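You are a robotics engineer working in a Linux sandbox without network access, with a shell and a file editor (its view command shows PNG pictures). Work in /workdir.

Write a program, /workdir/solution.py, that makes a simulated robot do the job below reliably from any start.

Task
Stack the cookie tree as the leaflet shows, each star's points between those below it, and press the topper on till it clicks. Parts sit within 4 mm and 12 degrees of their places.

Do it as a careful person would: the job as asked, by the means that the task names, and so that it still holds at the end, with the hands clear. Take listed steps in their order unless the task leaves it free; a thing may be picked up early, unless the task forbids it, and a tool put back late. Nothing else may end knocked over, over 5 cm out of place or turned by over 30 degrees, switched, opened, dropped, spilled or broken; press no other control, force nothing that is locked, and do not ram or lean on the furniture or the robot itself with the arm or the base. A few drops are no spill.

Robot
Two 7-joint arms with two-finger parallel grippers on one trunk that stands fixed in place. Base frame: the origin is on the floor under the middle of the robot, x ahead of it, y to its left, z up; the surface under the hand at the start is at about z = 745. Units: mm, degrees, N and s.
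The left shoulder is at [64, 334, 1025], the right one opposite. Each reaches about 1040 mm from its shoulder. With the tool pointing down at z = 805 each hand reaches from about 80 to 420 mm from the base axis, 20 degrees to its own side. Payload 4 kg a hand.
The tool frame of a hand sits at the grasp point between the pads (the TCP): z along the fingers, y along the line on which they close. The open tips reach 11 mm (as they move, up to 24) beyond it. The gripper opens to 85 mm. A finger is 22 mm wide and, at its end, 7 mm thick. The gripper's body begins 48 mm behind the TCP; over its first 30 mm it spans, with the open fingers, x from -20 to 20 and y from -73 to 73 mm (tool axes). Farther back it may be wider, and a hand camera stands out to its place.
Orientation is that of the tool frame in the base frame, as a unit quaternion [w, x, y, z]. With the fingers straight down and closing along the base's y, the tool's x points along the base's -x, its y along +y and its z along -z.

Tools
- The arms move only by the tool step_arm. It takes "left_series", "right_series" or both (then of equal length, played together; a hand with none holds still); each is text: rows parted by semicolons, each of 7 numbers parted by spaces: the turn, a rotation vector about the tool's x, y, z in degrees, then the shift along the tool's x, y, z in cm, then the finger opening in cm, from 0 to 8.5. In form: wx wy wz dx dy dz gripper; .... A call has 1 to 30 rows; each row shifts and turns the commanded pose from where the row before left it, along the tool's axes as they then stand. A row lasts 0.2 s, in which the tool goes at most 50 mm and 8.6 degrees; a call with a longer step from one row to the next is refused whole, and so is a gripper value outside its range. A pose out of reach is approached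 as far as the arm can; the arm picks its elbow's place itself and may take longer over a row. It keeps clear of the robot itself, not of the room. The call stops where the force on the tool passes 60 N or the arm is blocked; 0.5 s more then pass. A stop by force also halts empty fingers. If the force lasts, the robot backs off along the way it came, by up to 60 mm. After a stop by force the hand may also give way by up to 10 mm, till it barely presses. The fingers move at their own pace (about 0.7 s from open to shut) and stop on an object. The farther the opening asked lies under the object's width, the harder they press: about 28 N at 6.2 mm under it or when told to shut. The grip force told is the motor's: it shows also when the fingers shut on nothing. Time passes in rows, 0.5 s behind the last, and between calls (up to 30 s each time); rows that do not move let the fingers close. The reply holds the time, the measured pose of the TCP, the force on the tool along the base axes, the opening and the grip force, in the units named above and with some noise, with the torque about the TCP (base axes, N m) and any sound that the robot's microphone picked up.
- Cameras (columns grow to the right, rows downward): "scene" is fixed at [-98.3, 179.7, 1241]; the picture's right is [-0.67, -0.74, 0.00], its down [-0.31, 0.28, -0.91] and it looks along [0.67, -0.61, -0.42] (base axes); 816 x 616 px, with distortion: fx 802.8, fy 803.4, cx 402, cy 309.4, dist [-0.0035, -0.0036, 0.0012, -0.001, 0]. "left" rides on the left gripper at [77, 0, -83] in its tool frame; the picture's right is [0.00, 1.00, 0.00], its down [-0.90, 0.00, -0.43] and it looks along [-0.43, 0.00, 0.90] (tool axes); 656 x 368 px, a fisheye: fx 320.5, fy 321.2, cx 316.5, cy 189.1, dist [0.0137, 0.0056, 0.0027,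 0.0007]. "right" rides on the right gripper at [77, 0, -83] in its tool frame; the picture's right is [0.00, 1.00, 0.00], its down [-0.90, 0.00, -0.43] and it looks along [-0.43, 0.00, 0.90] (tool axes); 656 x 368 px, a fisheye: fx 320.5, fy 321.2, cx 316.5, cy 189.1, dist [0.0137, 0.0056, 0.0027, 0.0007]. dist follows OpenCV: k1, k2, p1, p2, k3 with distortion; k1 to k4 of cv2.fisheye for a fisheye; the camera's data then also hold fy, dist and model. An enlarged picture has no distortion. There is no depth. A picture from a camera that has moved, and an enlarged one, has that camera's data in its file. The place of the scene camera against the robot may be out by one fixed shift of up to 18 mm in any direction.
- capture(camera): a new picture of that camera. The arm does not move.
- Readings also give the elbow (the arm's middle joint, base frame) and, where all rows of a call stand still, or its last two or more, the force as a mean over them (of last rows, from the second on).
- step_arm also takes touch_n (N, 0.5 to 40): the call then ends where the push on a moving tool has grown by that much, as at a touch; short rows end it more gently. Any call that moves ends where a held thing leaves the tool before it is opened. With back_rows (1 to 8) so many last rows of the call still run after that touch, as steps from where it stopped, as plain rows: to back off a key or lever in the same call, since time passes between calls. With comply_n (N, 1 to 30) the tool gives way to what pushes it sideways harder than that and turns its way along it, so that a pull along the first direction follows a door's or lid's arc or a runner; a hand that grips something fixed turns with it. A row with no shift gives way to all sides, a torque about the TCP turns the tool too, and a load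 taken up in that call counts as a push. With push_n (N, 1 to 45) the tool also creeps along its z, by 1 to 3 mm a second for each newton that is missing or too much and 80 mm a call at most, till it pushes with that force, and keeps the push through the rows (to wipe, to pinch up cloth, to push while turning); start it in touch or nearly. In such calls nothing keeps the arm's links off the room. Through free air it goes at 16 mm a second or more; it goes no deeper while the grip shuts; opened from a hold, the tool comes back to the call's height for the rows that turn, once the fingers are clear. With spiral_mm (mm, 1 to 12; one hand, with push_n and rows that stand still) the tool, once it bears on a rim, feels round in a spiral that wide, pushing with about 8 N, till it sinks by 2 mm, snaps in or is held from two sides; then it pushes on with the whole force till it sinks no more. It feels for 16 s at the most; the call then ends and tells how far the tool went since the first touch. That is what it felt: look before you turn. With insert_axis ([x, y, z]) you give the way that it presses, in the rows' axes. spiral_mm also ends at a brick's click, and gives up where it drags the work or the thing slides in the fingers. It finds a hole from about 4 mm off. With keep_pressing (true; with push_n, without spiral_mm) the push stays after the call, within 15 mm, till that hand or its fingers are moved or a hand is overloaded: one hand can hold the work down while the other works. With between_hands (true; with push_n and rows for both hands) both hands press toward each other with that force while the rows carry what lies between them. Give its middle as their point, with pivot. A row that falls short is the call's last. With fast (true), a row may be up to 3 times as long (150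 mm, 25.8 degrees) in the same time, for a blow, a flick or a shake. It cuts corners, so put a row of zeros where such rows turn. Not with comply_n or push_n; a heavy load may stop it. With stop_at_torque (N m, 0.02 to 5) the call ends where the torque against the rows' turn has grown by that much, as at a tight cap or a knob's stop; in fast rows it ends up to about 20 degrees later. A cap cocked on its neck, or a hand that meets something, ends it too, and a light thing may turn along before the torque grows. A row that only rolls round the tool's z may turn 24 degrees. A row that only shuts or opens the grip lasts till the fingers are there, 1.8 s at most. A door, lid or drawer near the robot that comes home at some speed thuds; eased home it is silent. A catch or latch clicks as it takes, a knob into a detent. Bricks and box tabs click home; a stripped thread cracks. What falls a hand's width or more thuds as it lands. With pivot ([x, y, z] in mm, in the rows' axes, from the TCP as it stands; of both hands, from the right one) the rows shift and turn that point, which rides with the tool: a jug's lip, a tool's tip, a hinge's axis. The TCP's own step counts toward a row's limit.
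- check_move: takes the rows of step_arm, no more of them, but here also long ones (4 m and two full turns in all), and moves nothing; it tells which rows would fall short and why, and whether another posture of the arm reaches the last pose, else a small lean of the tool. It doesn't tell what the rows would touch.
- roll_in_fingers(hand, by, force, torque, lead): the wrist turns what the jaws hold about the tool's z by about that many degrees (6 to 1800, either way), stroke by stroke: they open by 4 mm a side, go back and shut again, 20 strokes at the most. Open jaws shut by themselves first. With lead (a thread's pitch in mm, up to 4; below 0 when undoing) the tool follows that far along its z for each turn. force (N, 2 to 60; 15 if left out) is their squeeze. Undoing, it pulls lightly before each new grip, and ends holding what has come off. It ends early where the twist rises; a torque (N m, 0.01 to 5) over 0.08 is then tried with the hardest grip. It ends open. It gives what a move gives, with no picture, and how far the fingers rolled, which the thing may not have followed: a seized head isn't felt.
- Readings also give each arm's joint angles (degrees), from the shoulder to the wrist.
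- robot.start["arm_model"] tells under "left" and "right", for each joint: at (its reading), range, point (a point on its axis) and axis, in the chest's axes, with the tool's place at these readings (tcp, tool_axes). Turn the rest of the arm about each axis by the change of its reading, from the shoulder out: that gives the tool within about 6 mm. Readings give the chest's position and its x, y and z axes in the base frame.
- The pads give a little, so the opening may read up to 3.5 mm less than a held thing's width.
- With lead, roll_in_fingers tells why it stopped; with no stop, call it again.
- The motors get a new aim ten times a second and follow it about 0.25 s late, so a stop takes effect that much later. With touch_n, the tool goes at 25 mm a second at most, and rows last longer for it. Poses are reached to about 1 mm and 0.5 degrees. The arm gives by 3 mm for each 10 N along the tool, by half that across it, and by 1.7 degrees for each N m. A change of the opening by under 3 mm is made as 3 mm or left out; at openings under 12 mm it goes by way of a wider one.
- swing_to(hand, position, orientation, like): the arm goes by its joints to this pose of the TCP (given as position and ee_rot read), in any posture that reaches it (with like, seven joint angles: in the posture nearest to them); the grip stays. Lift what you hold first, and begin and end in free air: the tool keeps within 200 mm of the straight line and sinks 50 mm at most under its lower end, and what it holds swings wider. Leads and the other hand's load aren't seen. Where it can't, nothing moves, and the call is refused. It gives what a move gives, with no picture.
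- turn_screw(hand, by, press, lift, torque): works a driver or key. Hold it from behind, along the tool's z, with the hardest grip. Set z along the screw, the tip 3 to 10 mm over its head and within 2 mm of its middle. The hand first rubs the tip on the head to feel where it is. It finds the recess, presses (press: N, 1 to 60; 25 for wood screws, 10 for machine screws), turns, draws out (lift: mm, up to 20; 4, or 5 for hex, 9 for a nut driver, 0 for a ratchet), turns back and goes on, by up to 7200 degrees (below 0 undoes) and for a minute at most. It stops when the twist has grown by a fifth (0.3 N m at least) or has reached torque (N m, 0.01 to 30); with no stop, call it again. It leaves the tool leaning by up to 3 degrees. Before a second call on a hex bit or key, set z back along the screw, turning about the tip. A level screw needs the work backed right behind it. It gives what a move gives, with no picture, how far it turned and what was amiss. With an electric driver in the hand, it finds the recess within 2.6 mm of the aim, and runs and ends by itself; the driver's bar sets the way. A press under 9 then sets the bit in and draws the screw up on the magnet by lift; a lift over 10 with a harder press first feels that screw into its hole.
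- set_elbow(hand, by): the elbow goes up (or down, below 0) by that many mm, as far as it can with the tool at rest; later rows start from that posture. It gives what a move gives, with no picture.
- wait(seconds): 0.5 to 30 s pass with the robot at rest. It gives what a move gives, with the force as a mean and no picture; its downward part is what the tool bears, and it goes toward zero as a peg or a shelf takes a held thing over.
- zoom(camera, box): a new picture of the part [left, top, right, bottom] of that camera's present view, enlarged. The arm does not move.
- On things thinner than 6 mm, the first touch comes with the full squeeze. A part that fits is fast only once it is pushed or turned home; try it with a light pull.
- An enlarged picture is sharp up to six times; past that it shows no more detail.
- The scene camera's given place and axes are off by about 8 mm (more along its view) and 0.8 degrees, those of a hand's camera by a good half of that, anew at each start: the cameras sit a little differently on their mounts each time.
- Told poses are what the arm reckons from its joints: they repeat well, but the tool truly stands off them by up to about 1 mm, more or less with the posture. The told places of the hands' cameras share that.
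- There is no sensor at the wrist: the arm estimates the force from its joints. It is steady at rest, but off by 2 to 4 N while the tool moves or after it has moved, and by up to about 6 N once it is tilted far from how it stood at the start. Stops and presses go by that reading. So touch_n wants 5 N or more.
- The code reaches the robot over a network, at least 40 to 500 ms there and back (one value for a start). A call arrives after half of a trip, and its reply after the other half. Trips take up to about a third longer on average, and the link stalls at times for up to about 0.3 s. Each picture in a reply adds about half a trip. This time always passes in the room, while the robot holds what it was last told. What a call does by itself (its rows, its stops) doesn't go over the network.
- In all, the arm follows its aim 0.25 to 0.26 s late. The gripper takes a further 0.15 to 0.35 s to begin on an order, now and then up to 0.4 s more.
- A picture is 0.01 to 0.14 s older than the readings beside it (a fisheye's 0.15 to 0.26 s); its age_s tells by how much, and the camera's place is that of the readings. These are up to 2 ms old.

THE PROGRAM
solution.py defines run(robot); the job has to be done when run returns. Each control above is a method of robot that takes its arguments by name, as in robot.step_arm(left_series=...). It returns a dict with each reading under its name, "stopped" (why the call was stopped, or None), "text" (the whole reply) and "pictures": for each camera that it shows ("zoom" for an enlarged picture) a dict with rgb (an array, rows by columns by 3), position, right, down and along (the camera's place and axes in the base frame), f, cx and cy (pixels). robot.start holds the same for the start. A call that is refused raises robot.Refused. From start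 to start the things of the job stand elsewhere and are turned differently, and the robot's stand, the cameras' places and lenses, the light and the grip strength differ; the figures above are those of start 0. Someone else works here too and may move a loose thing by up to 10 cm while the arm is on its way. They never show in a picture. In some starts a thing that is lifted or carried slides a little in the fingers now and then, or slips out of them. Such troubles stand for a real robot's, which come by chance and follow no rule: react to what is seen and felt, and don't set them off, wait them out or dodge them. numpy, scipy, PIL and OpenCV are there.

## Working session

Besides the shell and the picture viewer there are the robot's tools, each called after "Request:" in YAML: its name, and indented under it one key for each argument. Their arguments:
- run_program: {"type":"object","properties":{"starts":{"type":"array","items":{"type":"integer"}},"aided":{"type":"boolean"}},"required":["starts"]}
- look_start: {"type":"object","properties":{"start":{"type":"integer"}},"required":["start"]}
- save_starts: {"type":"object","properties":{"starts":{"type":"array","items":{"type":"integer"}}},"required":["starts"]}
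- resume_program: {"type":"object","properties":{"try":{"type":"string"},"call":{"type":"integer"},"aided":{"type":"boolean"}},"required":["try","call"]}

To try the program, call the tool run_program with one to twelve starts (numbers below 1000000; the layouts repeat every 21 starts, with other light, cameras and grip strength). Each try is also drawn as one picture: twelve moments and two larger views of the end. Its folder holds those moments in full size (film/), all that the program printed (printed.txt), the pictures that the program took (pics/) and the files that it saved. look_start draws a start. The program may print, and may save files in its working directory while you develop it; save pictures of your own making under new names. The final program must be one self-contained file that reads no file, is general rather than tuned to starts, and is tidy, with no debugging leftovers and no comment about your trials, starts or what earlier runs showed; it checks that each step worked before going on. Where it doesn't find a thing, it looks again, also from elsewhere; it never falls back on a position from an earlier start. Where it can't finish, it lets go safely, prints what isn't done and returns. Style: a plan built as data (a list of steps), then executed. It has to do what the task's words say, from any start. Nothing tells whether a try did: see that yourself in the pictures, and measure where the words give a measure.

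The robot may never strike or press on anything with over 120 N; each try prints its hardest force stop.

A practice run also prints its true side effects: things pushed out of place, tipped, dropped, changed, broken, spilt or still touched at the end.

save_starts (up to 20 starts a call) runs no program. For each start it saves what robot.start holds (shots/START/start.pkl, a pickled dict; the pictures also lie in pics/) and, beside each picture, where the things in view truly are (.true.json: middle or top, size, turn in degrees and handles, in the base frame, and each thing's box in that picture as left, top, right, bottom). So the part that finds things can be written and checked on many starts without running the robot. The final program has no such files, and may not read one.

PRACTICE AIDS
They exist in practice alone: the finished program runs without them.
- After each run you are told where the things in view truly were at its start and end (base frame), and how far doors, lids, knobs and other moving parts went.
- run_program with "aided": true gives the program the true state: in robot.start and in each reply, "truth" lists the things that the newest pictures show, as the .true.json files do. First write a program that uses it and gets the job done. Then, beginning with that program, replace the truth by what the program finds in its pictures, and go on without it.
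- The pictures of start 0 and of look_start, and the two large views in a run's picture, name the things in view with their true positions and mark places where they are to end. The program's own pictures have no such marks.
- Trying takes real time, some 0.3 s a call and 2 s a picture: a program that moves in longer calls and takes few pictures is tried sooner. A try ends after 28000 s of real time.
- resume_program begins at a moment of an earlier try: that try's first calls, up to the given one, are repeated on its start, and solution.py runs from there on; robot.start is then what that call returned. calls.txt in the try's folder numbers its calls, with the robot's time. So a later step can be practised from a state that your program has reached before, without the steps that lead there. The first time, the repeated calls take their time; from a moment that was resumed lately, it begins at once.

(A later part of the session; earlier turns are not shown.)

Request:
run_program:
  starts: [126,128,129,132,137,138,139,140,142,146]
  aided: true

```text
start 126: the program ran to its end; ended at 1843 s after 934 calls; force stops 0; side effects: none; picture: runs/029_start126/film.png
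truly, at the start (base frame, mm): marble cookie stand middle [621.0, -436.0, 832.0], turned 2.0 degrees; giant star cookie middle [572.0, -190.0, 766.0], turned -90.0 degrees; ring mint middle [514.0, -390.0, 751.0], turned 92.0 degrees; large star cookie middle [572.0, -680.0, 766.0], turned -77.0 degrees; ring mint middle [448.0, -482.0, 751.0], turned 142.0 degrees; broad star cookie middle [694.0, -245.0, 766.0], turned -64.0 degrees; ring mint middle [472.0, -24.0, 751.0], turned 108.0 degrees; medium star cookie middle [694.0, -625.0, 766.0], turned -51.0 degrees; ring mint middle [554.0, -862.0, 751.0], turned -73.0 degrees; small star cookie middle [687.0, -130.0, 766.0], turned -38.0 degrees; ring mint middle [379.0, -664.0, 751.0], turned 99.0 degrees; tiny star cookie middle [687.0, -740.0, 766.0], turned -25.0 degrees; ring mint middle [798.0, -780.0, 751.0], turned -16.0 degrees; gold sugar topper middle [532.0, -790.0, 781.0], turned -90.0 degrees; pale cooling board middle [627.0, -195.0, 753.0], turned -90.0 degrees; dark cooling board middle [627.0, -675.0, 753.0], turned -90.0 degrees
truly, at the end (base frame, mm): marble cookie stand middle [621.0, -436.0, 832.0], turned 2.0 degrees; giant star cookie middle [621.0, -435.0, 772.0], turned -87.0 degrees; ring mint middle [622.0, -436.0, 875.0], turned 91.0 degrees; large star cookie middle [622.0, -435.0, 795.0], turned -57.0 degrees; ring mint middle [622.0, -435.0, 852.0], turned 133.0 degrees; broad star cookie middle [622.0, -435.0, 818.0], turned -87.0 degrees; ring mint middle [622.0, -436.0, 807.0], turned 50.0 degrees; medium star cookie middle [622.0, -436.0, 841.0], turned -57.0 degrees; ring mint middle [622.0, -436.0, 784.0], turned -44.0 degrees; small star cookie middle [622.0, -435.0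, 864.0], turned -26.0 degrees; ring mint middle [622.0, -436.0, 829.0], turned 91.0 degrees; tiny star cookie middle [621.0, -435.0, 887.0], turned 64.0 degrees; ring mint middle [622.0, -436.0, 898.0], turned 64.0 degrees; gold sugar topper middle [621.0, -436.0, 932.0], turned 35.0 degrees; dark cooling board middle [627.0, -675.0, 753.0], turned -90.0 degrees
put on part 7, the medium star: the medium star cannot go on the dowel as it is held
put on part 13, the topper: INJECTED DROP topper at [ 531.5 -789.4  942.7]
put on part 13, the topper: INJECTED DROP topper at [ 610.1 -557.3 1007.9]
put on part 13, the topper: the topper had to be pushed into the open
put on part 13, the topper: the topper had to be pushed into the open
put on part 13, the topper: the topper had to be pushed into the open
put on part 13, the topper: the topper had to be pushed into the open
put on part 13, the topper: no topper was found that the hand can take
put on part 13, the topper: the topper cannot go on the dowel as it is held
put on part 13, the topper: the topper cannot go on the dowel as it is held
put on part 13, the topper: INJECTED DROP topper at [ 568.6 -348.6  996. ]
The cookie tree is done.

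start 128: the program ran to its end; ended at 1451 s after 659 calls; force stops 0; side effects: none; picture: runs/029_start128/film.png
truly, at the start (base frame, mm): marble cookie stand middle [588.0, -424.0, 832.0], turned -88.0 degrees; giant star cookie middle [576.0, -191.0, 766.0], turned -90.0 degrees; ring mint middle [393.0, -224.0, 751.0], turned 169.0 degrees; large star cookie middle [486.0, -681.0, 766.0], turned -77.0 degrees; ring mint middle [470.0, -383.0, 751.0], turned 46.0 degrees; broad star cookie middle [697.0, -247.0, 766.0], turned -64.0 degrees; ring mint middle [794.0, -22.0, 751.0], turned 144.0 degrees; medium star cookie middle [608.0, -626.0, 766.0], turned -51.0 degrees; ring mint middle [451.0, -479.0, 751.0], turned -138.0 degrees; small star cookie middle [691.0, -131.0, 766.0], turned -38.0 degrees; ring mint middle [707.0, -475.0, 751.0], turned -52.0 degrees; tiny star cookie middle [601.0, -741.0, 766.0], turned -25.0 degrees; ring mint middle [648.0, -805.0, 761.0], turned -160.0 degrees; gold sugar topper middle [438.0, -803.0, 781.0], turned -77.0 degrees; dark cooling board middle [541.0, -676.0, 753.0], turned -90.0 degrees; pale cooling board middle [631.0, -196.0, 753.0], turned -90.0 degrees
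truly, at the end (base frame, mm): marble cookie stand middle [588.0, -424.0, 832.0], turned -88.0 degrees; giant star cookie middle [589.0, -423.0, 772.0], turned -91.0 degrees; ring mint middle [589.0, -424.0, 875.0], turned 78.0 degrees; large star cookie middle [588.0, -424.0, 795.0], turned -61.0 degrees; ring mint middle [588.0, -423.0, 852.0], turned 38.0 degrees; broad star cookie middle [589.0, -423.0, 818.0], turned -91.0 degrees; ring mint middle [589.0, -424.0, 784.0], turned -175.0 degrees; medium star cookie middle [589.0, -423.0, 841.0], turned -60.0 degrees; ring mint middle [588.0, -424.0, 829.0], turned 176.0 degrees; small star cookie middle [589.0, -423.0, 864.0], turned -31.0 degrees; ring mint middle [588.0, -424.0, 898.0], turned -52.0 degrees; tiny star cookie middle [588.0, -424.0, 887.0], turned -1.0 degrees; ring mint middle [588.0, -423.0, 807.0], turned -98.0 degrees; gold sugar topper middle [588.0, -424.0, 932.0], turned -151.0 degrees; dark cooling board middle [541.0, -676.0, 753.0], turned -90.0 degrees
put on part 13, the topper: INJECTED DROP topper at [ 438.6 -802.9  893. ]
put on part 13, the topper: INJECTED DROP topper at [ 438.  -800.7  892.8]
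put on part 13, the topper: INJECTED DROP topper at [ 437.5 -800.7  940.1]
put on part 13, the topper: the topper cannot go on the dowel as it is held
The cookie tree is done.

start 129: the program ran to its end; ended at 1210 s after 659 calls; force stops 0; side effects: none; picture: runs/029_start129/film.png
truly, at the start (base frame, mm): marble cookie stand middle [549.0, -434.0, 832.0], turned -96.0 degrees; giant star cookie middle [572.0, -190.0, 766.0], turned -90.0 degrees; ring mint middle [396.0, -404.0, 751.0], turned 100.0 degrees; large star cookie middle [572.0, -680.0, 766.0], turned -77.0 degrees; ring mint middle [449.0, -242.0, 751.0], turned -170.0 degrees; broad star cookie middle [694.0, -245.0, 766.0], turned -64.0 degrees; ring mint middle [488.0, -16.0, 751.0], turned -149.0 degrees; medium star cookie middle [694.0, -625.0, 766.0], turned -51.0 degrees; ring mint middle [399.0, -556.0, 751.0], turned 91.0 degrees; small star cookie middle [687.0, -130.0, 766.0], turned -38.0 degrees; ring mint middle [664.0, -503.0, 751.0], turned 7.0 degrees; tiny star cookie middle [687.0, -740.0, 766.0], turned -25.0 degrees; ring mint middle [622.0, -817.0, 757.0], turned -154.0 degrees; gold sugar topper middle [522.0, -785.0, 781.0], turned -173.0 degrees; dark cooling board middle [627.0, -675.0, 753.0], turned -90.0 degrees
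truly, at the end (base frame, mm): marble cookie stand middle [549.0, -434.0, 832.0], turned -96.0 degrees; giant star cookie middle [549.0, -433.0, 772.0], turned -150.0 degrees; ring mint middle [550.0, -434.0, 852.0], turned 66.0 degrees; large star cookie middle [549.0, -433.0, 795.0], turned 0.0 degrees; ring mint middle [550.0, -434.0, 875.0], turned -92.0 degrees; broad star cookie middle [550.0, -434.0, 818.0], turned -90.0 degrees; ring mint middle [549.0, -434.0, 807.0], turned 163.0 degrees; medium star cookie middle [550.0, -434.0, 841.0], turned -59.0 degrees; ring mint middle [550.0, -434.0, 829.0], turned 57.0 degrees; small star cookie middle [550.0, -433.0, 864.0], turned -30.0 degrees; ring mint middle [549.0, -434.0, 784.0], turned 45.0 degrees; tiny star cookie middle [550.0, -434.0, 887.0], turned 1.0 degrees; ring mint middle [550.0, -434.0, 898.0], turned -21.0 degrees; gold sugar topper middle [549.0, -434.0, 932.0], turned 32.0 degrees; dark cooling board middle [627.0, -675.0, 753.0], turned -90.0 degrees
put on part 13, the topper: INJECTED DROP topper at [ 522.7 -784.3  940.3]
put on part 13, the topper: INJECTED DROP topper at [ 550.9 -578.8 1002.8]
put on part 13, the topper: INJECTED DROP topper at [ 562.6 -502.9 1004.2]
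put on part 13, the topper: the topper cannot go on the dowel as it is held
The cookie tree is done.

start 132: the program ran to its end; ended at 1897 s after 824 calls; force stops 0; side effects: none; picture: runs/029_start132/film.png
truly, at the start (base frame, mm): marble cookie stand middle [677.0, -444.0, 832.0], turned 176.0 degrees; giant star cookie middle [572.0, -190.0, 766.0], turned -90.0 degrees; ring mint middle [545.0, -392.0, 751.0], turned 115.0 degrees; large star cookie middle [572.0, -680.0, 766.0], turned -77.0 degrees; ring mint middle [389.0, -396.0, 751.0], turned 12.0 degrees; broad star cookie middle [694.0, -245.0, 766.0], turned -64.0 degrees; ring mint middle [732.0, -36.0, 751.0], turned -132.0 degrees; medium star cookie middle [694.0, -625.0, 766.0], turned -51.0 degrees; ring mint middle [533.0, -860.0, 751.0], turned 78.0 degrees; small star cookie middle [687.0, -130.0, 766.0], turned -38.0 degrees; ring mint middle [452.0, -467.0, 751.0], turned 133.0 degrees; tiny star cookie middle [687.0, -740.0, 766.0], turned -25.0 degrees; ring mint middle [670.0, -829.0, 751.0], turned -50.0 degrees; gold sugar topper middle [532.0, -790.0, 781.0], turned -90.0 degrees; dark cooling board middle [627.0, -675.0, 753.0], turned -90.0 degrees; pale cooling board middle [627.0, -195.0, 753.0], turned -90.0 degrees
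truly, at the end (base frame, mm): marble cookie stand middle [678.0, -444.0, 832.0], turned 176.0 degrees; giant star cookie middle [678.0, -444.0, 772.0], turned -150.0 degrees; ring mint middle [678.0, -444.0, 784.0], turned 65.0 degrees; large star cookie middle [677.0, -445.0, 795.0], turned -60.0 degrees; ring mint middle [678.0, -445.0, 829.0], turned -50.0 degrees; broad star cookie middle [678.0, -444.0, 818.0], turned 30.0 degrees; ring mint middle [678.0, -444.0, 875.0], turned -172.0 degrees; medium star cookie middle [677.0, -444.0, 841.0], turned -60.0 degrees; ring mint middle [677.0, -444.0, 852.0], turned -143.0 degrees; small star cookie middle [677.0, -445.0, 864.0], turned -30.0 degrees; ring mint middle [678.0, -445.0, 807.0], turned 130.0 degrees; tiny star cookie middle [678.0, -445.0, 887.0], turned 0.0 degrees; ring mint middle [678.0, -444.0, 898.0], turned 100.0 degrees; gold sugar topper middle [678.0, -444.0, 932.0], turned -152.0 degrees; dark cooling board middle [627.0, -675.0, 753.0], turned -90.0 degrees
put on part 13, the topper: INJECTED DROP topper at [ 552.4 -747.   987.7]
put on part 13, the topper: the topper cannot go on the dowel as it is held
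put on part 13, the topper: the topper cannot go on the dowel as it is held
put on part 13, the topper: INJECTED DROP topper at [ 607.2 -359.8  998.3]
put on part 13, the topper: the topper cannot go on the dowel as it is held
put on part 13, the topper: INJECTED DROP topper at [ 637.5 -383.2 1011.3]
put on part 13, the topper: the topper had to be pushed into the open
put on part 13, the topper: the topper cannot go on the dowel as it is held
The cookie tree is done.

start 137: the program ran to its end; ended at 2488 s after 1150 calls; force stops 0; side effects: none; picture: runs/029_start137/film.png
truly, at the start (base frame, mm): marble cookie stand middle [579.0, -421.0, 832.0], turned -85.0 degrees; giant star cookie middle [572.0, -190.0, 766.0], turned -90.0 degrees; ring mint middle [425.0, -314.0, 751.0], turned 127.0 degrees; large star cookie middle [563.0, -671.0, 766.0], turned -81.0 degrees; ring mint middle [736.0, -428.0, 751.0], turned -26.0 degrees; broad star cookie middle [694.0, -245.0, 766.0], turned -64.0 degrees; ring mint middle [499.0, -14.0, 751.0], turned 38.0 degrees; medium star cookie middle [689.0, -624.0, 766.0], turned -55.0 degrees; ring mint middle [542.0, -864.0, 751.0], turned -119.0 degrees; small star cookie middle [687.0, -130.0, 766.0], turned -38.0 degrees; ring mint middle [342.0, -452.0, 751.0], turned 69.0 degrees; tiny star cookie middle [674.0, -738.0, 766.0], turned -29.0 degrees; ring mint middle [812.0, -731.0, 751.0], turned 111.0 degrees; gold sugar topper middle [516.0, -778.0, 781.0], turned -94.0 degrees; dark cooling board middle [618.0, -669.0, 753.0], turned -94.0 degrees; pale cooling board middle [627.0, -195.0, 753.0], turned -90.0 degrees
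truly, at the end (base frame, mm): marble cookie stand middle [579.0, -421.0, 832.0], turned -85.0 degrees; giant star cookie middle [580.0, -421.0, 772.0], turned -90.0 degrees; ring mint middle [579.0, -421.0, 852.0], turned 83.0 degrees; large star cookie middle [580.0, -422.0, 795.0], turned -119.0 degrees; ring mint middle [580.0, -421.0, 784.0], turned 23.0 degrees; broad star cookie middle [580.0, -420.0, 818.0], turned -89.0 degrees; ring mint middle [579.0, -421.0, 829.0], turned -38.0 degrees; medium star cookie middle [579.0, -421.0, 841.0], turned -59.0 degrees; ring mint middle [580.0, -421.0, 807.0], turned -64.0 degrees; small star cookie middle [580.0, -421.0, 864.0], turned -29.0 degrees; ring mint middle [580.0, -421.0, 875.0], turned 11.0 degrees; tiny star cookie middle [579.0, -421.0, 887.0], turned 61.0 degrees; ring mint middle [579.0, -421.0, 898.0], turned 176.0 degrees; gold sugar topper middle [490.0, -355.0, 754.0], turned -38.0 degrees; dark cooling board middle [618.0, -669.0, 753.0], turned -94.0 degrees
put on part 2, the mint: the mint is not where it was
put on part 3, the large star: the large star cannot go on the dowel as it is held
put on part 13, the topper: INJECTED DROP topper at [ 556.4 -614.2  992.8]
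put on part 13, the topper: INJECTED DROP topper at [ 559.8 -601.4  963.4]
put on part 13, the topper: the topper cannot go on the dowel as it is held
put on part 13, the topper: the topper had to be pushed into the open
put on part 13, the topper: the topper cannot go on the dowel as it is held
put on part 13, the topper: INJECTED DROP topper at [ 556.4 -354.6 1018.3]
put on part 13, the topper: the topper had to be pushed into the open
put on part 13, the topper: the topper had to be pushed into the open
put on part 13, the topper: the topper had to be pushed into the open
put on part 13, the topper: the topper had to be pushed into the open
put on part 13, the topper: the topper had to be pushed into the open
put on part 13, the topper: no topper was found that the hand can take
put on part 13, the topper: no topper was found that the hand can take
put on part 13, the topper: no topper was found that the hand can take
put on part 13, the topper: no topper was found that the hand can take
put on part 13, the topper: no topper was found that the hand can take
put on part 13, the topper: no topper was found that the hand can take
put on part 13, the topper: no topper was found that the hand can take
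put on part 13, the topper: no topper was found that the hand can take
put on part 13, the topper: no topper was found that the hand can take
put on part 13, the topper: no topper was found that the hand can take
put on part 13, the topper: no topper was found that the hand can take
put on part 13, the topper: no topper was found that the hand can take
put on part 13, the topper: no topper was found that the hand can take
put on part 13, the topper: no topper was found that the hand can take
Not done: put on part 13, the topper

start 138: the program ran to its end; ended at 2578 s after 1049 calls; force stops 0; side effects: none; picture: runs/029_start138/film.png
truly, at the start (base frame, mm): marble cookie stand middle [568.0, -430.0, 832.0], turned -84.0 degrees; giant star cookie middle [572.0, -190.0, 766.0], turned -90.0 degrees; ring mint middle [689.0, -391.0, 751.0], turned 143.0 degrees; large star cookie middle [572.0, -680.0, 766.0], turned -77.0 degrees; ring mint middle [645.0, 5.0, 751.0], turned -113.0 degrees; broad star cookie middle [694.0, -245.0, 766.0], turned -64.0 degrees; ring mint middle [509.0, -10.0, 751.0], turned 110.0 degrees; medium star cookie middle [694.0, -625.0, 766.0], turned -51.0 degrees; ring mint middle [460.0, -622.0, 751.0], turned 116.0 degrees; small star cookie middle [687.0, -130.0, 766.0], turned -38.0 degrees; ring mint middle [696.0, -493.0, 751.0], turned -175.0 degrees; tiny star cookie middle [687.0, -740.0, 766.0], turned -25.0 degrees; ring mint middle [612.0, -817.0, 757.0], turned 18.0 degrees; gold sugar topper middle [532.0, -790.0, 781.0], turned -90.0 degrees; pale cooling board middle [627.0, -195.0, 753.0], turned -90.0 degrees
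truly, at the end (base frame, mm): marble cookie stand middle [568.0, -430.0, 832.0], turned -84.0 degrees; giant star cookie middle [568.0, -429.0, 772.0], turned -150.0 degrees; ring mint middle [568.0, -430.0, 875.0], turned -113.0 degrees; large star cookie middle [568.0, -430.0, 795.0], turned -59.0 degrees; ring mint middle [569.0, -431.0, 784.0], turned -110.0 degrees; broad star cookie middle [569.0, -430.0, 818.0], turned -90.0 degrees; ring mint middle [569.0, -430.0, 829.0], turned 29.0 degrees; medium star cookie middle [569.0, -430.0, 841.0], turned -60.0 degrees; ring mint middle [569.0, -430.0, 852.0], turned 129.0 degrees; small star cookie middle [568.0, -430.0, 864.0], turned -30.0 degrees; ring mint middle [568.0, -430.0, 807.0], turned -149.0 degrees; tiny star cookie middle [568.0, -430.0, 887.0], turned 60.0 degrees; ring mint middle [568.0, -431.0, 898.0], turned 173.0 degrees; gold sugar topper middle [527.0, -353.0, 754.0], turned 135.0 degrees; dark cooling board middle [627.0, -675.0, 753.0], turned -90.0 degrees
put on part 13, the topper: INJECTED DROP topper at [ 531.6 -790.2  937.3]
put on part 13, the topper: the topper cannot go on the dowel as it is held
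put on part 13, the topper: the topper cannot go on the dowel as it is held
put on part 13, the topper: INJECTED DROP topper at [ 538.6 -312.7  987.5]
put on part 13, the topper: INJECTED DROP topper at [ 546.9 -372.4 1005.5]
put on part 13, the topper: the topper had to be pushed into the open
put on part 13, the topper: no topper was found that the hand can take
put on part 13, the topper: no topper was found that the hand can take
put on part 13, the topper: no topper was found that the hand can take
put on part 13, the topper: no topper was found that the hand can take
put on part 13, the topper: no topper was found that the hand can take
put on part 13, the topper: no topper was found that the hand can take
put on part 13, the topper: no topper was found that the hand can take
put on part 13, the topper: no topper was found that the hand can take
put on part 13, the topper: no topper was found that the hand can take
put on part 13, the topper: no topper was found that the hand can take
put on part 13, the topper: no topper was found that the hand can take
put on part 13, the topper: no topper was found that the hand can take
put on part 13, the topper: no topper was found that the hand can take
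put on part 13, the topper: no topper was found that the hand can take
put on part 13, the topper: no topper was found that the hand can take
put on part 13, the topper: no topper was found that the hand can take
put on part 13, the topper: no topper was found that the hand can take
put on part 13, the topper: no topper was found that the hand can take
put on part 13, the topper: no topper was found that the hand can take
Not done: put on part 13, the topper

start 139: the program ran to its end; ended at 1203 s after 709 calls; force stops 0; side effects: none; picture: runs/029_start139/film.png
truly, at the start (base frame, mm): marble cookie stand middle [587.0, -437.0, 832.0], turned -98.0 degrees; giant star cookie middle [572.0, -190.0, 766.0], turned -90.0 degrees; ring mint middle [465.0, -236.0, 751.0], turned 74.0 degrees; large star cookie middle [572.0, -680.0, 766.0], turned -77.0 degrees; ring mint middle [862.0, -164.0, 751.0], turned -107.0 degrees; broad star cookie middle [694.0, -245.0, 766.0], turned -64.0 degrees; ring mint middle [426.0, -459.0, 751.0], turned -146.0 degrees; medium star cookie middle [694.0, -625.0, 766.0], turned -51.0 degrees; ring mint middle [452.0, -687.0, 751.0], turned 37.0 degrees; small star cookie middle [687.0, -130.0, 766.0], turned -38.0 degrees; ring mint middle [362.0, -723.0, 751.0], turned -8.0 degrees; tiny star cookie middle [687.0, -740.0, 766.0], turned -25.0 degrees; ring mint middle [572.0, -848.0, 751.0], turned 171.0 degrees; gold sugar topper middle [532.0, -790.0, 781.0], turned -90.0 degrees; pale cooling board middle [627.0, -195.0, 753.0], turned -90.0 degrees; dark cooling board middle [627.0, -675.0, 753.0], turned -90.0 degrees
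truly, at the end (base frame, mm): marble cookie stand middle [587.0, -437.0, 832.0], turned -98.0 degrees; giant star cookie middle [588.0, -437.0, 772.0], turned -149.0 degrees; ring mint middle [588.0, -437.0, 852.0], turned 173.0 degrees; large star cookie middle [587.0, -438.0, 795.0], turned -59.0 degrees; ring mint middle [587.0, -437.0, 898.0], turned -7.0 degrees; broad star cookie middle [588.0, -437.0, 818.0], turned -89.0 degrees; ring mint middle [588.0, -437.0, 829.0], turned 166.0 degrees; medium star cookie middle [588.0, -437.0, 841.0], turned -59.0 degrees; ring mint middle [588.0, -438.0, 784.0], turned 34.0 degrees; small star cookie middle [588.0, -436.0, 864.0], turned -29.0 degrees; ring mint middle [588.0, -437.0, 807.0], turned 26.0 degrees; tiny star cookie middle [588.0, -437.0, 887.0], turned 0.0 degrees; ring mint middle [588.0, -438.0, 875.0], turned -83.0 degrees; gold sugar topper middle [587.0, -437.0, 932.0], turned -148.0 degrees; dark cooling board middle [627.0, -675.0, 753.0], turned -90.0 degrees
put on part 13, the topper: INJECTED DROP topper at [ 536.2 -766.8  987.1]
put on part 13, the topper: INJECTED DROP topper at [ 548.6 -715.9  987.1]
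put on part 13, the topper: the topper cannot go on the dowel as it is held
put on part 13, the topper: INJECTED DROP topper at [ 538.3 -311.4  986.6]
The cookie tree is done.

start 140: the program ran to its end; ended at 1147 s after 682 calls; force stops 0; side effects: none; picture: runs/029_start140/film.png
truly, at the start (base frame, mm): marble cookie stand middle [649.0, -472.0, 832.0], turned -174.0 degrees; giant star cookie middle [569.0, -217.0, 766.0], turned -92.0 degrees; ring mint middle [373.0, -371.0, 751.0], turned -92.0 degrees; large star cookie middle [457.0, -758.0, 766.0], turned -82.0 degrees; ring mint middle [733.0, -75.0, 757.0], turned 179.0 degrees; broad star cookie middle [689.0, -276.0, 766.0], turned -66.0 degrees; ring mint middle [569.0, -112.0, 761.0], turned -38.0 degrees; medium star cookie middle [583.0, -714.0, 766.0], turned -56.0 degrees; ring mint middle [485.0, -873.0, 761.0], turned 18.0 degrees; small star cookie middle [686.0, -161.0, 766.0], turned -40.0 degrees; ring mint middle [679.0, -629.0, 751.0], turned -178.0 degrees; tiny star cookie middle [567.0, -828.0, 766.0], turned -30.0 degrees; ring mint middle [404.0, -507.0, 751.0], turned 111.0 degrees; gold sugar topper middle [408.0, -865.0, 781.0], turned -95.0 degrees; dark cooling board middle [512.0, -758.0, 753.0], turned -95.0 degrees; pale cooling board middle [624.0, -224.0, 753.0], turned -92.0 degrees
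truly, at the end (base frame, mm): marble cookie stand middle [649.0, -472.0, 832.0], turned -174.0 degrees; giant star cookie middle [650.0, -472.0, 772.0], turned -149.0 degrees; ring mint middle [649.0, -471.0, 852.0], turned -133.0 degrees; large star cookie middle [649.0, -472.0, 795.0], turned -59.0 degrees; ring mint middle [650.0, -472.0, 898.0], turned -49.0 degrees; broad star cookie middle [649.0, -472.0, 818.0], turned -89.0 degrees; ring mint middle [650.0, -472.0, 807.0], turned -76.0 degrees; medium star cookie middle [649.0, -472.0, 841.0], turned -59.0 degrees; ring mint middle [649.0, -472.0, 875.0], turned 66.0 degrees; small star cookie middle [649.0, -472.0, 864.0], turned -30.0 degrees; ring mint middle [650.0, -471.0, 784.0], turned -171.0 degrees; tiny star cookie middle [650.0, -472.0, 887.0], turned 0.0 degrees; ring mint middle [649.0, -471.0, 829.0], turned 70.0 degrees; gold sugar topper middle [649.0, -472.0, 932.0], turned 31.0 degrees; pale cooling board middle [624.0, -224.0, 753.0], turned -92.0 degrees; dark cooling board middle [512.0, -758.0, 753.0], turned -95.0 degrees
put on part 13, the topper: INJECTED DROP topper at [ 462.6 -787.7  987. ]
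put on part 13, the topper: the topper cannot go on the dowel as it is held
put on part 13, the topper: INJECTED DROP topper at [ 573.5 -336.2  987.2]
put on part 13, the topper: INJECTED DROP topper at [ 580.8 -348.6  986.7]
The cookie tree is done.

start 142: the program ran to its end; ended at 2877 s after 1129 calls; force stops 0; side effects: none; picture: runs/029_start142/film.png
truly, at the start (base frame, mm): marble cookie stand middle [585.0, -487.0, 832.0], turned -95.0 degrees; giant star cookie middle [565.0, -253.0, 766.0], turned -89.0 degrees; ring mint middle [523.0, -165.0, 761.0], turned -174.0 degrees; large star cookie middle [572.0, -730.0, 766.0], turned -77.0 degrees; ring mint middle [367.0, -370.0, 751.0], turned -129.0 degrees; broad star cookie middle [689.0, -305.0, 766.0], turned -63.0 degrees; ring mint middle [610.0, -52.0, 751.0], turned -7.0 degrees; medium star cookie middle [694.0, -675.0, 766.0], turned -51.0 degrees; ring mint middle [450.0, -839.0, 751.0], turned 173.0 degrees; small star cookie middle [679.0, -190.0, 766.0], turned -37.0 degrees; ring mint middle [443.0, -420.0, 751.0], turned -126.0 degrees; tiny star cookie middle [687.0, -790.0, 766.0], turned -25.0 degrees; ring mint middle [386.0, -550.0, 751.0], turned -152.0 degrees; gold sugar topper middle [554.0, -833.0, 781.0], turned -122.0 degrees; dark cooling board middle [627.0, -725.0, 753.0], turned -90.0 degrees; pale cooling board middle [620.0, -256.0, 753.0], turned -89.0 degrees
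truly, at the end (base frame, mm): marble cookie stand middle [586.0, -486.0, 832.0], turned -95.0 degrees; giant star cookie middle [586.0, -486.0, 772.0], turned -89.0 degrees; ring mint middle [586.0, -487.0, 829.0], turned 118.0 degrees; large star cookie middle [586.0, -487.0, 795.0], turned -58.0 degrees; ring mint middle [586.0, -487.0, 898.0], turned -169.0 degrees; broad star cookie middle [586.0, -486.0, 818.0], turned -28.0 degrees; ring mint middle [586.0, -486.0, 807.0], turned -43.0 degrees; medium star cookie middle [586.0, -487.0, 841.0], turned -58.0 degrees; small star cookie middle [586.0, -486.0, 864.0], turned -28.0 degrees; ring mint middle [586.0, -486.0, 852.0], turned -142.0 degrees; tiny star cookie middle [586.0, -486.0, 887.0], turned 62.0 degrees; ring mint middle [586.0, -486.0, 875.0], turned 175.0 degrees; gold sugar topper middle [586.0, -486.0, 932.0], turned 30.0 degrees; pale cooling board middle [621.0, -255.0, 753.0], turned -89.0 degrees
put on part 13, the topper: INJECTED DROP topper at [ 560.5 -792.8  884.7]
put on part 13, the topper: the topper cannot go on the dowel as it is held
put on part 13, the topper: the topper cannot go on the dowel as it is held
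put on part 13, the topper: INJECTED DROP topper at [ 564.7 -426.1 1011.1]
put on part 13, the topper: the topper had to be pushed into the open
put on part 13, the topper: the topper had to be pushed into the open
put on part 13, the topper: the topper had to be pushed into the open
put on part 13, the topper: the topper had to be pushed into the open
put on part 13, the topper: the topper had to be pushed into the open
put on part 13, the topper: no topper was found that the hand can take
put on part 13, the topper: no topper was found that the hand can take
put on part 13, the topper: the topper had to be pushed into the open
put on part 13, the topper: the topper had to be pushed into the open
put on part 13, the topper: the topper cannot go on the dowel as it is held
put on part 13, the topper: the topper cannot go on the dowel as it is held
put on part 13, the topper: INJECTED DROP topper at [ 560.6 -376.4  988.3]
put on part 13, the topper: the topper had to be pushed into the open
put on part 13, the topper: the topper had to be pushed into the open
put on part 13, the topper: the topper cannot go on the dowel as it is held
The cookie tree is done.

start 146: the program ran to its end; ended at 1188 s after 655 calls; force stops 0; side effects: none; picture: runs/029_start146/film.png
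truly, at the start (base frame, mm): marble cookie stand middle [550.0, -427.0, 832.0], turned -92.0 degrees; giant star cookie middle [572.0, -190.0, 766.0], turned -90.0 degrees; ring mint middle [690.0, -389.0, 751.0], turned -137.0 degrees; large star cookie middle [562.0, -716.0, 766.0], turned -81.0 degrees; ring mint middle [419.0, -362.0, 751.0], turned 142.0 degrees; broad star cookie middle [694.0, -245.0, 766.0], turned -64.0 degrees; ring mint middle [445.0, -266.0, 751.0], turned -107.0 degrees; medium star cookie middle [687.0, -669.0, 766.0], turned -55.0 degrees; ring mint middle [352.0, -600.0, 751.0], turned -45.0 degrees; small star cookie middle [687.0, -130.0, 766.0], turned -38.0 degrees; ring mint middle [374.0, -445.0, 751.0], turned 114.0 degrees; tiny star cookie middle [672.0, -784.0, 766.0], turned -29.0 degrees; ring mint middle [778.0, -723.0, 751.0], turned -42.0 degrees; gold sugar topper middle [504.0, -811.0, 781.0], turned 13.0 degrees; pale cooling board middle [627.0, -195.0, 753.0], turned -90.0 degrees
truly, at the end (base frame, mm): marble cookie stand middle [550.0, -427.0, 832.0], turned -92.0 degrees; giant star cookie middle [550.0, -427.0, 772.0], turned -150.0 degrees; ring mint middle [550.0, -426.0, 784.0], turned -110.0 degrees; large star cookie middle [551.0, -426.0, 795.0], turned 1.0 degrees; ring mint middle [550.0, -427.0, 898.0], turned 126.0 degrees; broad star cookie middle [551.0, -427.0, 818.0], turned -90.0 degrees; ring mint middle [550.0, -426.0, 852.0], turned -140.0 degrees; medium star cookie middle [551.0, -426.0, 841.0], turned -60.0 degrees; ring mint middle [550.0, -426.0, 807.0], turned -41.0 degrees; small star cookie middle [550.0, -426.0, 864.0], turned -30.0 degrees; ring mint middle [550.0,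 -426.0, 875.0], turned 55.0 degrees; tiny star cookie middle [551.0, -426.0, 887.0], turned 0.0 degrees; ring mint middle [550.0, -427.0, 829.0], turned 6.0 degrees; gold sugar topper middle [550.0, -427.0, 932.0], turned -150.0 degrees
put on part 13, the topper: INJECTED DROP topper at [ 534.9 -644.7  990.8]
put on part 13, the topper: the topper cannot go on the dowel as it is held
put on part 13, the topper: INJECTED DROP topper at [ 524.4 -136.8  987.6]
put on part 13, the topper: INJECTED DROP topper at [ 525.4 -147.3  892.3]
The cookie tree is done.
```

```bash
cd /workdir; sort -n /tmp/mem.txt | tail -1; g() { awk '/===== put on part 13/{p=1} p' runs/029_start$1/log.txt | grep -E "TROUBLE|inspect|SET|grasps|SHOVES|touch_n': 9" | grep -v -E 'inspect.*90[0-9]\.[0-9]\] None' | sed -E 's/  +/ /g; s/\[ /[/g; s/ \]/]/g; s/ pic ([0-9]+) last fit.*/ pic \1/; s/np.float64//' | cut -c1-170; }; g 137 | sed -n '9,52p'; echo; g 138 | sed -n '14,32p'
```

```text
2752
[1086.5 c661] SET DOWN
[1168.7 c691] inspect [439.7 -588.7 745.] ('topper', '[434.9 -618.4 756.8] y-64.5 l98.4') | gold suga [447.0, -594.0, 754.0] y152.0 t98
[1168.7 c691] grasps topper 0 []
[1168.7 c691] SHOVES topper 71 ('[447.9 -552.6 771.3] y30.0 l180.0', array([-0., -60., 0.]), (13.009030470284666))
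[1209.7 c695] . step_arm 13 {'touch_n': 9} [447.1, -612.3, 771.5] F [-0.5, -0.4, -0.4] op 0.0 32.1 q [-23, 44, 21, 100, -23, 40, -94] 
[1209.7 c695] TROUBLE the topper had to be pushed into the open pic 262
[1267.3 c718] inspect [439.3 -630.5 745.] ('topper', '[436.3 -663.7 753.6] y-69.6 l96.9') | gold suga [446.0, -641.0, 754.0] y152.0 t98
[1267.3 c718] grasps topper 2 ('[436.3 -663.7 756.9] y-69.6 l96.9', 'hand', '[456.4 -629.4 772.] y-118.0 l170.8', 'grip', 5, 'cost', 58.5)
[1312.3 c731] TROUBLE the topper cannot go on the dowel as it is held pic 276
[1316.5 c732] SET DOWN
[1403.8 c763] inspect [524.6 -117. 754.9] ('topper', '[522.5 -118.9 752.7] y29.1 l0.0') | gold suga [524.0, -119.0, 781.0] y29.0 t0
[1403.8 c763] grasps topper 8 ('[522.5 -118.9 754.9] y-150.9 l0.0', 'hand', '[522.5 -118.9 802.9] y-150.9 l180.0', 'grip', 0, 'cost', 1.5)
[1430.1 c779] TROUBLE INJECTED DROP topper at [556.4 -354.6 1018.3] pic 290
[1492.7 c804] inspect [537.7 -336.9 745.] ('topper', '[535.8 -354.6 754.1] y-175.0 l79.5') | gold suga [548.0, -330.0, 760.0] y-27.0 t79
[1492.7 c804] grasps topper 0 []
[1492.7 c804] SHOVES topper 8 ('[585.4 -298.9 782.8] y-90.0 l140.0', array([-52., -30., 0.]), (18.966704093605475))
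[1529.0 c808] . step_arm 13 {'touch_n': 9} [562.3, -312.7, 783.7] F [-0.1, 0.5, -0.6] op 0.0 35.1 q [23, 56, -1, 85, 42, 65, 40] STOP stopped in row 7 (right hand): the f
[1529.0 c808] TROUBLE the topper had to be pushed into the open pic 300
[1592.8 c832] inspect [531.5 -337.7 745.] ('topper', '[534.6 -358.6 754.] y-169.4 l80.7') | gold suga [541.0, -335.0, 759.0] y-18.0 t81
[1592.8 c832] grasps topper 0 []
[1592.8 c832] SHOVES topper 14 ('[498.1 -346.3 782.8] y-60.0 l140.0', array([52., 30., 0.]), (17.83129416499447))
[1639.1 c837] . step_arm 14 {'touch_n': 9} [549.6, -317.5, 783.3] F [-0.1, -0.3, 0.5] op 0.0 34.0 q [20, 48, -8, 110, 73, 48, 32] 
[1639.1 c837] TROUBLE the topper had to be pushed into the open pic 310
[1704.4 c861] inspect [554. -341.9 745.] ('topper', '[546.2 -350.4 752.4] y-172.0 l81.2') | gold suga [570.0, -336.0, 759.0] y-59.0 t81
[1704.4 c861] grasps topper 0 []
[1704.4 c861] SHOVES topper 5 ('[611.7 -321.2 782.8] y-90.0 l140.0', array([-60., 0., 0.]), (20.91265109913594))
[1742.6 c865] . step_arm 14 {'touch_n': 9} [551.6, -321.6, 783.3] F [1.9, 0.7, 3.2] op 0.0 32.2 q [18, 55, -8, 88, 48, 66, 35] 
[1742.6 c865] TROUBLE the topper had to be pushed into the open pic 320
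[1806.9 c888] inspect [517.7 -363.1 745.] ('topper', '[513.7 -362.2 755.5] y-184.3 l83.4') | gold suga [530.0, -340.0, 758.0] y-36.0 t83
[1806.9 c888] grasps topper 0 []
[1806.9 c888] SHOVES topper 8 ('[567.4 -306.8 783.4] y-90.0 l140.0', array([-52., -30., 0.]), (22.073705290870816))
[1847.0 c892] . step_arm 14 {'touch_n': 9} [515.5, -337.8, 783.5] F [0.8, -0.3, -0.3] op 0.0 26.3 q [22, 51, -1, 97, 44, 59, 34] 
[1847.0 c892] TROUBLE the topper had to be pushed into the open pic 330
[1905.5 c916] inspect [477.8 -339.6 745.] ('topper', '[467.5 -362.5 756.] y-17.9 l97.6') | gold suga [488.0, -349.0, 754.0] y-56.0 t98
[1905.5 c916] grasps topper 0 []
[1905.5 c916] SHOVES topper 4 ('[480.3 -314.4 780.2] y-60.0 l125.0', array([-30., -52., 0.]), (21.89643968218366))
[1947.8 c921] . step_arm 13 {'touch_n': 9} [450.0, -366.0, 779.9] F [0.0, 0.6, 0.7] op 0.0 31.2 q [32, 54, -4, 130, 89, 58, -5] 
[1947.8 c921] TROUBLE the topper had to be pushed into the open pic 340
[2013.7 c945] inspect [480.3 -348.1 745.] ('topper', '[475.2 -374.9 756.6] y-72.8 l97.9') | gold suga [490.0, -355.0, 754.0] y-38.0 t98
[2013.7 c945] grasps topper 0 []
[2013.7 c945] SHOVES topper 0 []
[2013.7 c945] TROUBLE no topper was found that the hand can take pic 350
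[2072.4 c964] inspect [478.1 -363.7 745.] ('topper', '[473.7 -376.5 756.2] y-71.4 l97.8') | gold suga [490.0, -355.0, 754.0] y-38.0 t98
[2072.4 c964] grasps topper 0 []

[1171.5 c593] inspect [535.7 -280.5 754.9] ('topper', '[535.1 -281. 755.8] y-179.0 l0.0') | gold suga [535.0, -281.0, 781.0] y1.0 t0
[1171.5 c593] grasps topper 5 ('[535.1 -281. 755.8] y-179.0 l0.0', 'hand', '[535.1 -281. 803.8] y-179.0 l180.0', 'grip', 0, 'cost', 1.3)
[1199.0 c608] TROUBLE INJECTED DROP topper at [538.6 -312.7 987.5] pic 227
[1209.1 c616] inspect [568.4 -429.3 904.] None None
[1261.1 c633] inspect [541.5 -313.3 754.9] ('topper', '[538.4 -315.1 752.8] y-222.6 l0.0') | gold suga [539.0, -315.0, 781.0] y-43.0 t0
[1261.1 c633] grasps topper 6 ('[538.4 -315.1 754.9] y-222.6 l0.0', 'hand', '[538.4 -315.1 802.9] y-222.6 l180.0', 'grip', 0, 'cost', 0.9)
[1286.9 c648] TROUBLE INJECTED DROP topper at [546.9 -372.4 1005.5] pic 241
[1299.0 c656] inspect [568.4 -429.3 904.] None None
[1351.3 c673] inspect [518.3 -354.3 745.] ('topper', '[513.2 -361.6 752.9] y-155.8 l83.1') | gold suga [532.0, -346.0, 758.0] y133.0 t83
[1351.3 c673] grasps topper 0 []
[1351.3 c673] SHOVES topper 6 ('[563.7 -308.3 782.8] y-60.0 l140.0', array([-52., -30., 0.]), (23.570690460267514))
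[1398.0 c678] . step_arm 13 {'touch_n': 9} [512.0, -338.3, 783.1] F [-0.7, 0.3, 1.1] op 0.0 26.4 q [28, 45, 5, 118, 74, 38, 27] 
[1398.0 c678] TROUBLE the topper had to be pushed into the open pic 251
[1408.7 c684] inspect [568.4 -429.3 904.] None None
[1467.0 c702] inspect [512.3 -359.2 745.] ('topper', '[510.1 -370.4 755.6] y-34.4 l97.8') | gold suga [527.0, -353.0, 754.0] y135.0 t98
[1467.0 c702] grasps topper 0 []
[1467.0 c702] SHOVES topper 0 []
[1467.0 c702] TROUBLE no topper was found that the hand can take pic 261
[1522.1 c721] inspect [509.6 -360.5 745.] ('topper', '[509.7 -370.9 756.3] y-35.3 l98.2') | gold suga [527.0, -353.0, 754.0] y135.0 t98
```

```bash
cd /workdir && g() { awk '/===== put on part 13/{p=1} p' runs/029_start$1/log.txt | grep -E "TROUBLE|inspect|SET|SHOVES|touch_n': 9" | grep -v -E 'inspect.*90[0-9]\.[0-9]\] None' | sed -E 's/  +/ /g; s/\[ /[/g; s/ \]/]/g; s/ pic ([0-9]+) last fit.*/ pic \1/; s/np.float64//' | cut -c1-170; }; g 142 | sed -n '8,52p'; echo; g 126 | sed -n '3,28p'
```

```text
[1077.0 c590] inspect [561.7 -325.6 754.8] ('topper', '[560.4 -327.2 752.6] y-179.5 l0.0') | gold suga [561.0, -329.0, 781.0] y-180.0 t0
[1105.3 c605] TROUBLE INJECTED DROP topper at [564.7 -426.1 1011.1] pic 227
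[1168.1 c630] inspect [543.2 -404.3 745.] ('topper', '[535.4 -414.9 754.] y-169.9 l83.8') | gold suga [561.0, -403.0, 757.0] y-63.0 t84
[1168.1 c630] SHOVES topper 6 ('[509. -411.9 782.8] y-60.0 l140.0', array([52., 30., 0.]), (19.02471500210639))
[1207.0 c634] . step_arm 14 {'touch_n': 9} [561.3, -382.1, 783.3] F [-2.0, 0.0, 0.6] op 0.0 33.8 q [32, 48, 22, 113, 63, 26, 43] 
[1207.0 c634] TROUBLE the topper had to be pushed into the open pic 237
[1276.0 c657] inspect [566.9 -403.3 745.] ('topper', '[559.4 -407.5 753.7] y-179.2 l86.1') | gold suga [586.0, -401.0, 757.0] y-78.0 t86
[1276.0 c657] SHOVES topper 6 ('[630.3 -384.6 782.8] y-90.0 l140.0', array([-60., 0., 0.]), (21.891959297970818))
[1311.9 c661] . step_arm 14 {'touch_n': 9} [589.4, -383.4, 786.6] F [-0.6, 1.2, 1.0] op 0.0 34.9 q [30, 57, 26, 86, 22, 52, 61] STOP stopped in row 12 (right hand): the f
[1311.9 c661] TROUBLE the topper had to be pushed into the open pic 247
[1379.0 c685] inspect [554.8 -403.1 745.] ('topper', '[547.9 -412.7 752.] y-170.1 l83.8') | gold suga [570.0, -403.0, 757.0] y-63.0 t84
[1379.0 c685] SHOVES topper 5 ('[615. -384.2 782.8] y-90.0 l140.0', array([-60., 0., 0.]), (21.010381129664587))
[1424.7 c690] . step_arm 13 {'touch_n': 9} [555.2, -384.4, 783.2] F [0.3, -0.3, 1.1] op 0.0 25.0 q [25, 53, 14, 92, 35, 52, 49] 
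[1424.7 c690] TROUBLE the topper had to be pushed into the open pic 257
[1491.2 c714] inspect [516.3 -427.6 745.] ('topper', '[513. -426.3 753.8] y-179.6 l84.9') | gold suga [531.0, -410.0, 758.0] y-43.0 t85
[1491.2 c714] SHOVES topper 9 ('[561.8 -372.4 782.8] y-60.0 l140.0', array([-52., -30., 0.]), (17.536834923026433))
[1536.5 c719] . step_arm 14 {'touch_n': 9} [510.7, -402.3, 782.4] F [-1.3, 0.3, -0.8] op 0.0 33.7 q [23, 44, 9, 123, 86, 32, 21] 
[1536.5 c719] TROUBLE the topper had to be pushed into the open pic 267
[1606.0 c742] inspect [511.4 -402.5 745.] ('topper', '[505.1 -436.8 757.] y-9.3 l98.7') | gold suga [524.0, -416.0, 754.0] y-40.0 t98
[1606.0 c742] SHOVES topper 1 ('[537. -399.9 782.8] y-90.0 l140.0', array([-52., -30., 0.]), (24.73713759451249))
[1645.2 c746] . step_arm 13 {'touch_n': 9} [485.9, -430.2, 782.9] F [0.4, 1.3, 1.2] op 0.0 34.1 q [28, 49, 22, 109, 38, 39, 45] 
[1645.2 c746] TROUBLE the topper had to be pushed into the open pic 277
[1712.7 c770] inspect [496.1 -433.4 745.] ('topper', '[500.3 -453.5 753.7] y-67.3 l97.3') | gold suga [511.0, -432.0, 754.0] y-29.0 t98
[1712.7 c770] SHOVES topper 0 []
[1712.7 c770] TROUBLE no topper was found that the hand can take pic 287
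[1765.7 c789] inspect [494.2 -436.5 745.] ('topper', '[498. -452.9 754.9] y-63.2 l97.6') | gold suga [511.0, -432.0, 754.0] y-29.0 t98
[1765.7 c789] SHOVES topper 0 []
[1765.7 c789] TROUBLE no topper was found that the hand can take pic 295
[1819.1 c808] inspect [497.1 -436.1 745.] ('topper', '[496.2 -456.1 755.6] y-65.5 l98.5') | gold suga [511.0, -432.0, 754.0] y-29.0 t98
[1819.1 c808] SHOVES topper 1 ('[539. -401.2 772.8] y-60.0 l140.0', array([-52., -30., 0.]), (19.722288214747664))
[1855.0 c812] . step_arm 14 {'touch_n': 9} [511.2, -416.5, 773.7] F [-1.5, 0.7, -0.2] op 0.0 34.4 q [46, 56, 48, 125, 64, 1, 39] STOP stopped in row 9 (right hand): the f
[1855.0 c812] TROUBLE the topper had to be pushed into the open pic 303
[1920.9 c836] inspect [478.9 -442.1 745.] ('topper', '[482. -461.5 755.9] y8.8 l97.7') | gold suga [493.0, -440.0, 754.0] y-26.0 t98
[1920.9 c836] SHOVES topper 4 ('[526.8 -412.6 773.6] y-60.0 l160.0', array([-52., -30., 0.]), (21.626629772996466))
[1964.4 c841] . step_arm 14 {'touch_n': 9} [475.5, -442.4, 773.6] F [0.9, 2.2, 0.0] op 0.0 34.6 q [9, 38, 17, 123, 36, 11, 88] 
[1964.4 c841] TROUBLE the topper had to be pushed into the open pic 313
[2032.7 c865] inspect [439.1 -459.7 745.] ('topper', '[437. -474.5 755.6] y-72.8 l97.6') | gold suga [452.0, -455.0, 754.0] y-37.0 t98
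[2077.7 c877] TROUBLE the topper cannot go on the dowel as it is held pic 327
[2082.1 c878] SET DOWN
[2171.4 c908] inspect [397.6 -644.9 745.] ('topper', '[386. -675.6 756.6] y2.8 l97.8') | gold suga [402.0, -654.0, 754.0] y-31.0 t98
[2218.9 c920] TROUBLE the topper cannot go on the dowel as it is held pic 341
[2223.4 c921] SET DOWN
[2321.7 c952] inspect [560.2 -336. 754.9] ('topper', '[558.9 -338.4 755.] y0.4 l0.0') | gold suga [559.0, -339.0, 781.0] y-180.0 t0
[2348.0 c967] TROUBLE INJECTED DROP topper at [560.6 -376.4 988.3] pic 355
[2423.3 c993] inspect [506.4 -451.6 745.] ('topper', '[540.2 -414.1 756.9] y-194.6 l98.0') | gold suga [520.0, -430.0, 754.0] y126.0 t98

[923.8 c608] inspect [535.8 -788.3 754.8] ('topper', '[533.5 -788.1 753.2] y-268.7 l0.0') | gold suga [532.0, -788.0, 781.0] y-90.0 t0
[948.8 c623] TROUBLE INJECTED DROP topper at [610.1 -557.3 1007.9] pic 241
[957.2 c631] inspect [621.9 -435. 904.] None None
[1005.9 c648] inspect [603.6 -530.6 745.] ('topper', '[598.6 -525.3 751.9] y-186.6 l73.1') | gold suga [622.0, -533.0, 761.0] y-137.0 t74
[1005.9 c648] SHOVES topper 3 ('[567.5 -544.2 782.8] y60.0 l140.0', array([60., 0., 0.]), (36.0990271101805))
[1042.1 c652] . step_arm 13 {'touch_n': 9} [622.5, -543.2, 783.2] F [-1.5, 0.8, -1.1] op 0.0 30.8 q [-32, 61, 17, 72, -58, 72, -48] STOP stopped in row 13 (right hand): t
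[1042.1 c652] TROUBLE the topper had to be pushed into the open pic 251
[1052.1 c658] inspect [621.9 -435. 904.] None None
[1102.3 c675] inspect [645.8 -532.5 745.] ('topper', '[633. -523.2 752.4] y-194.0 l73.8') | gold suga [656.0, -534.0, 761.0] y-145.0 t74
[1102.3 c675] SHOVES topper 4 ('[601.3 -543.8 782.8] y60.0 l140.0', array([60., 0., 0.]), (36.684143828032845))
[1139.6 c679] . step_arm 13 {'touch_n': 9} [660.5, -542.4, 783.3] F [-4.9, 0.5, 2.9] op 0.0 34.7 q [-29, 65, 21, 62, -61, 76, -53] 
[1139.6 c679] TROUBLE the topper had to be pushed into the open pic 261
[1153.7 c685] inspect [621.9 -435. 904.] None None
[1203.2 c702] inspect [668.9 -529.4 745.] ('topper', '[667.3 -522.7 752.9] y-194.6 l73.0') | gold suga [690.0, -533.0, 761.0] y-145.0 t74
[1203.2 c702] SHOVES topper 3 ('[635.5 -543.3 782.8] y60.0 l140.0', array([60., 0., 0.]), (39.59855268808175))
[1241.5 c706] . step_arm 13 {'touch_n': 9} [694.6, -542.8, 783.3] F [-5.5, -0.8, 3.5] op 0.0 34.2 q [-29, 69, 18, 53, -59, 77, -59] 
[1241.5 c706] TROUBLE the topper had to be pushed into the open pic 271
[1252.2 c712] inspect [621.9 -435. 904.] None None
[1299.1 c729] inspect [712.3 -531.2 745.] ('topper', '[700.9 -523.5 754.2] y-195.5 l73.1') | gold suga [724.0, -533.0, 761.0] y-146.0 t74
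[1299.1 c729] SHOVES topper 1 ('[698.4 -558.5 783.6] y0.0 l160.0', array([30., 52., 0.]), (48.39056886473761))
[1334.4 c733] . step_arm 14 {'touch_n': 9} [727.9, -506.7, 783.5] F [-2.2, -0.9, 2.6] op 0.0 23.0 q [1, 59, 38, 75, -57, 46, -126] 
[1334.4 c733] TROUBLE the topper had to be pushed into the open pic 281
[1344.5 c739] inspect [621.9 -435. 904.] None None
[1392.3 c756] inspect [722.1 -471.5 745.] ('topper', '[714.9 -490.7 757.2] y-127.0 l98.2') | gold suga [740.0, -491.0, 754.0] y88.0 t98
[1392.3 c756] SHOVES topper 0 []
[1392.3 c756] TROUBLE no topper was found that the hand can take pic 291
```

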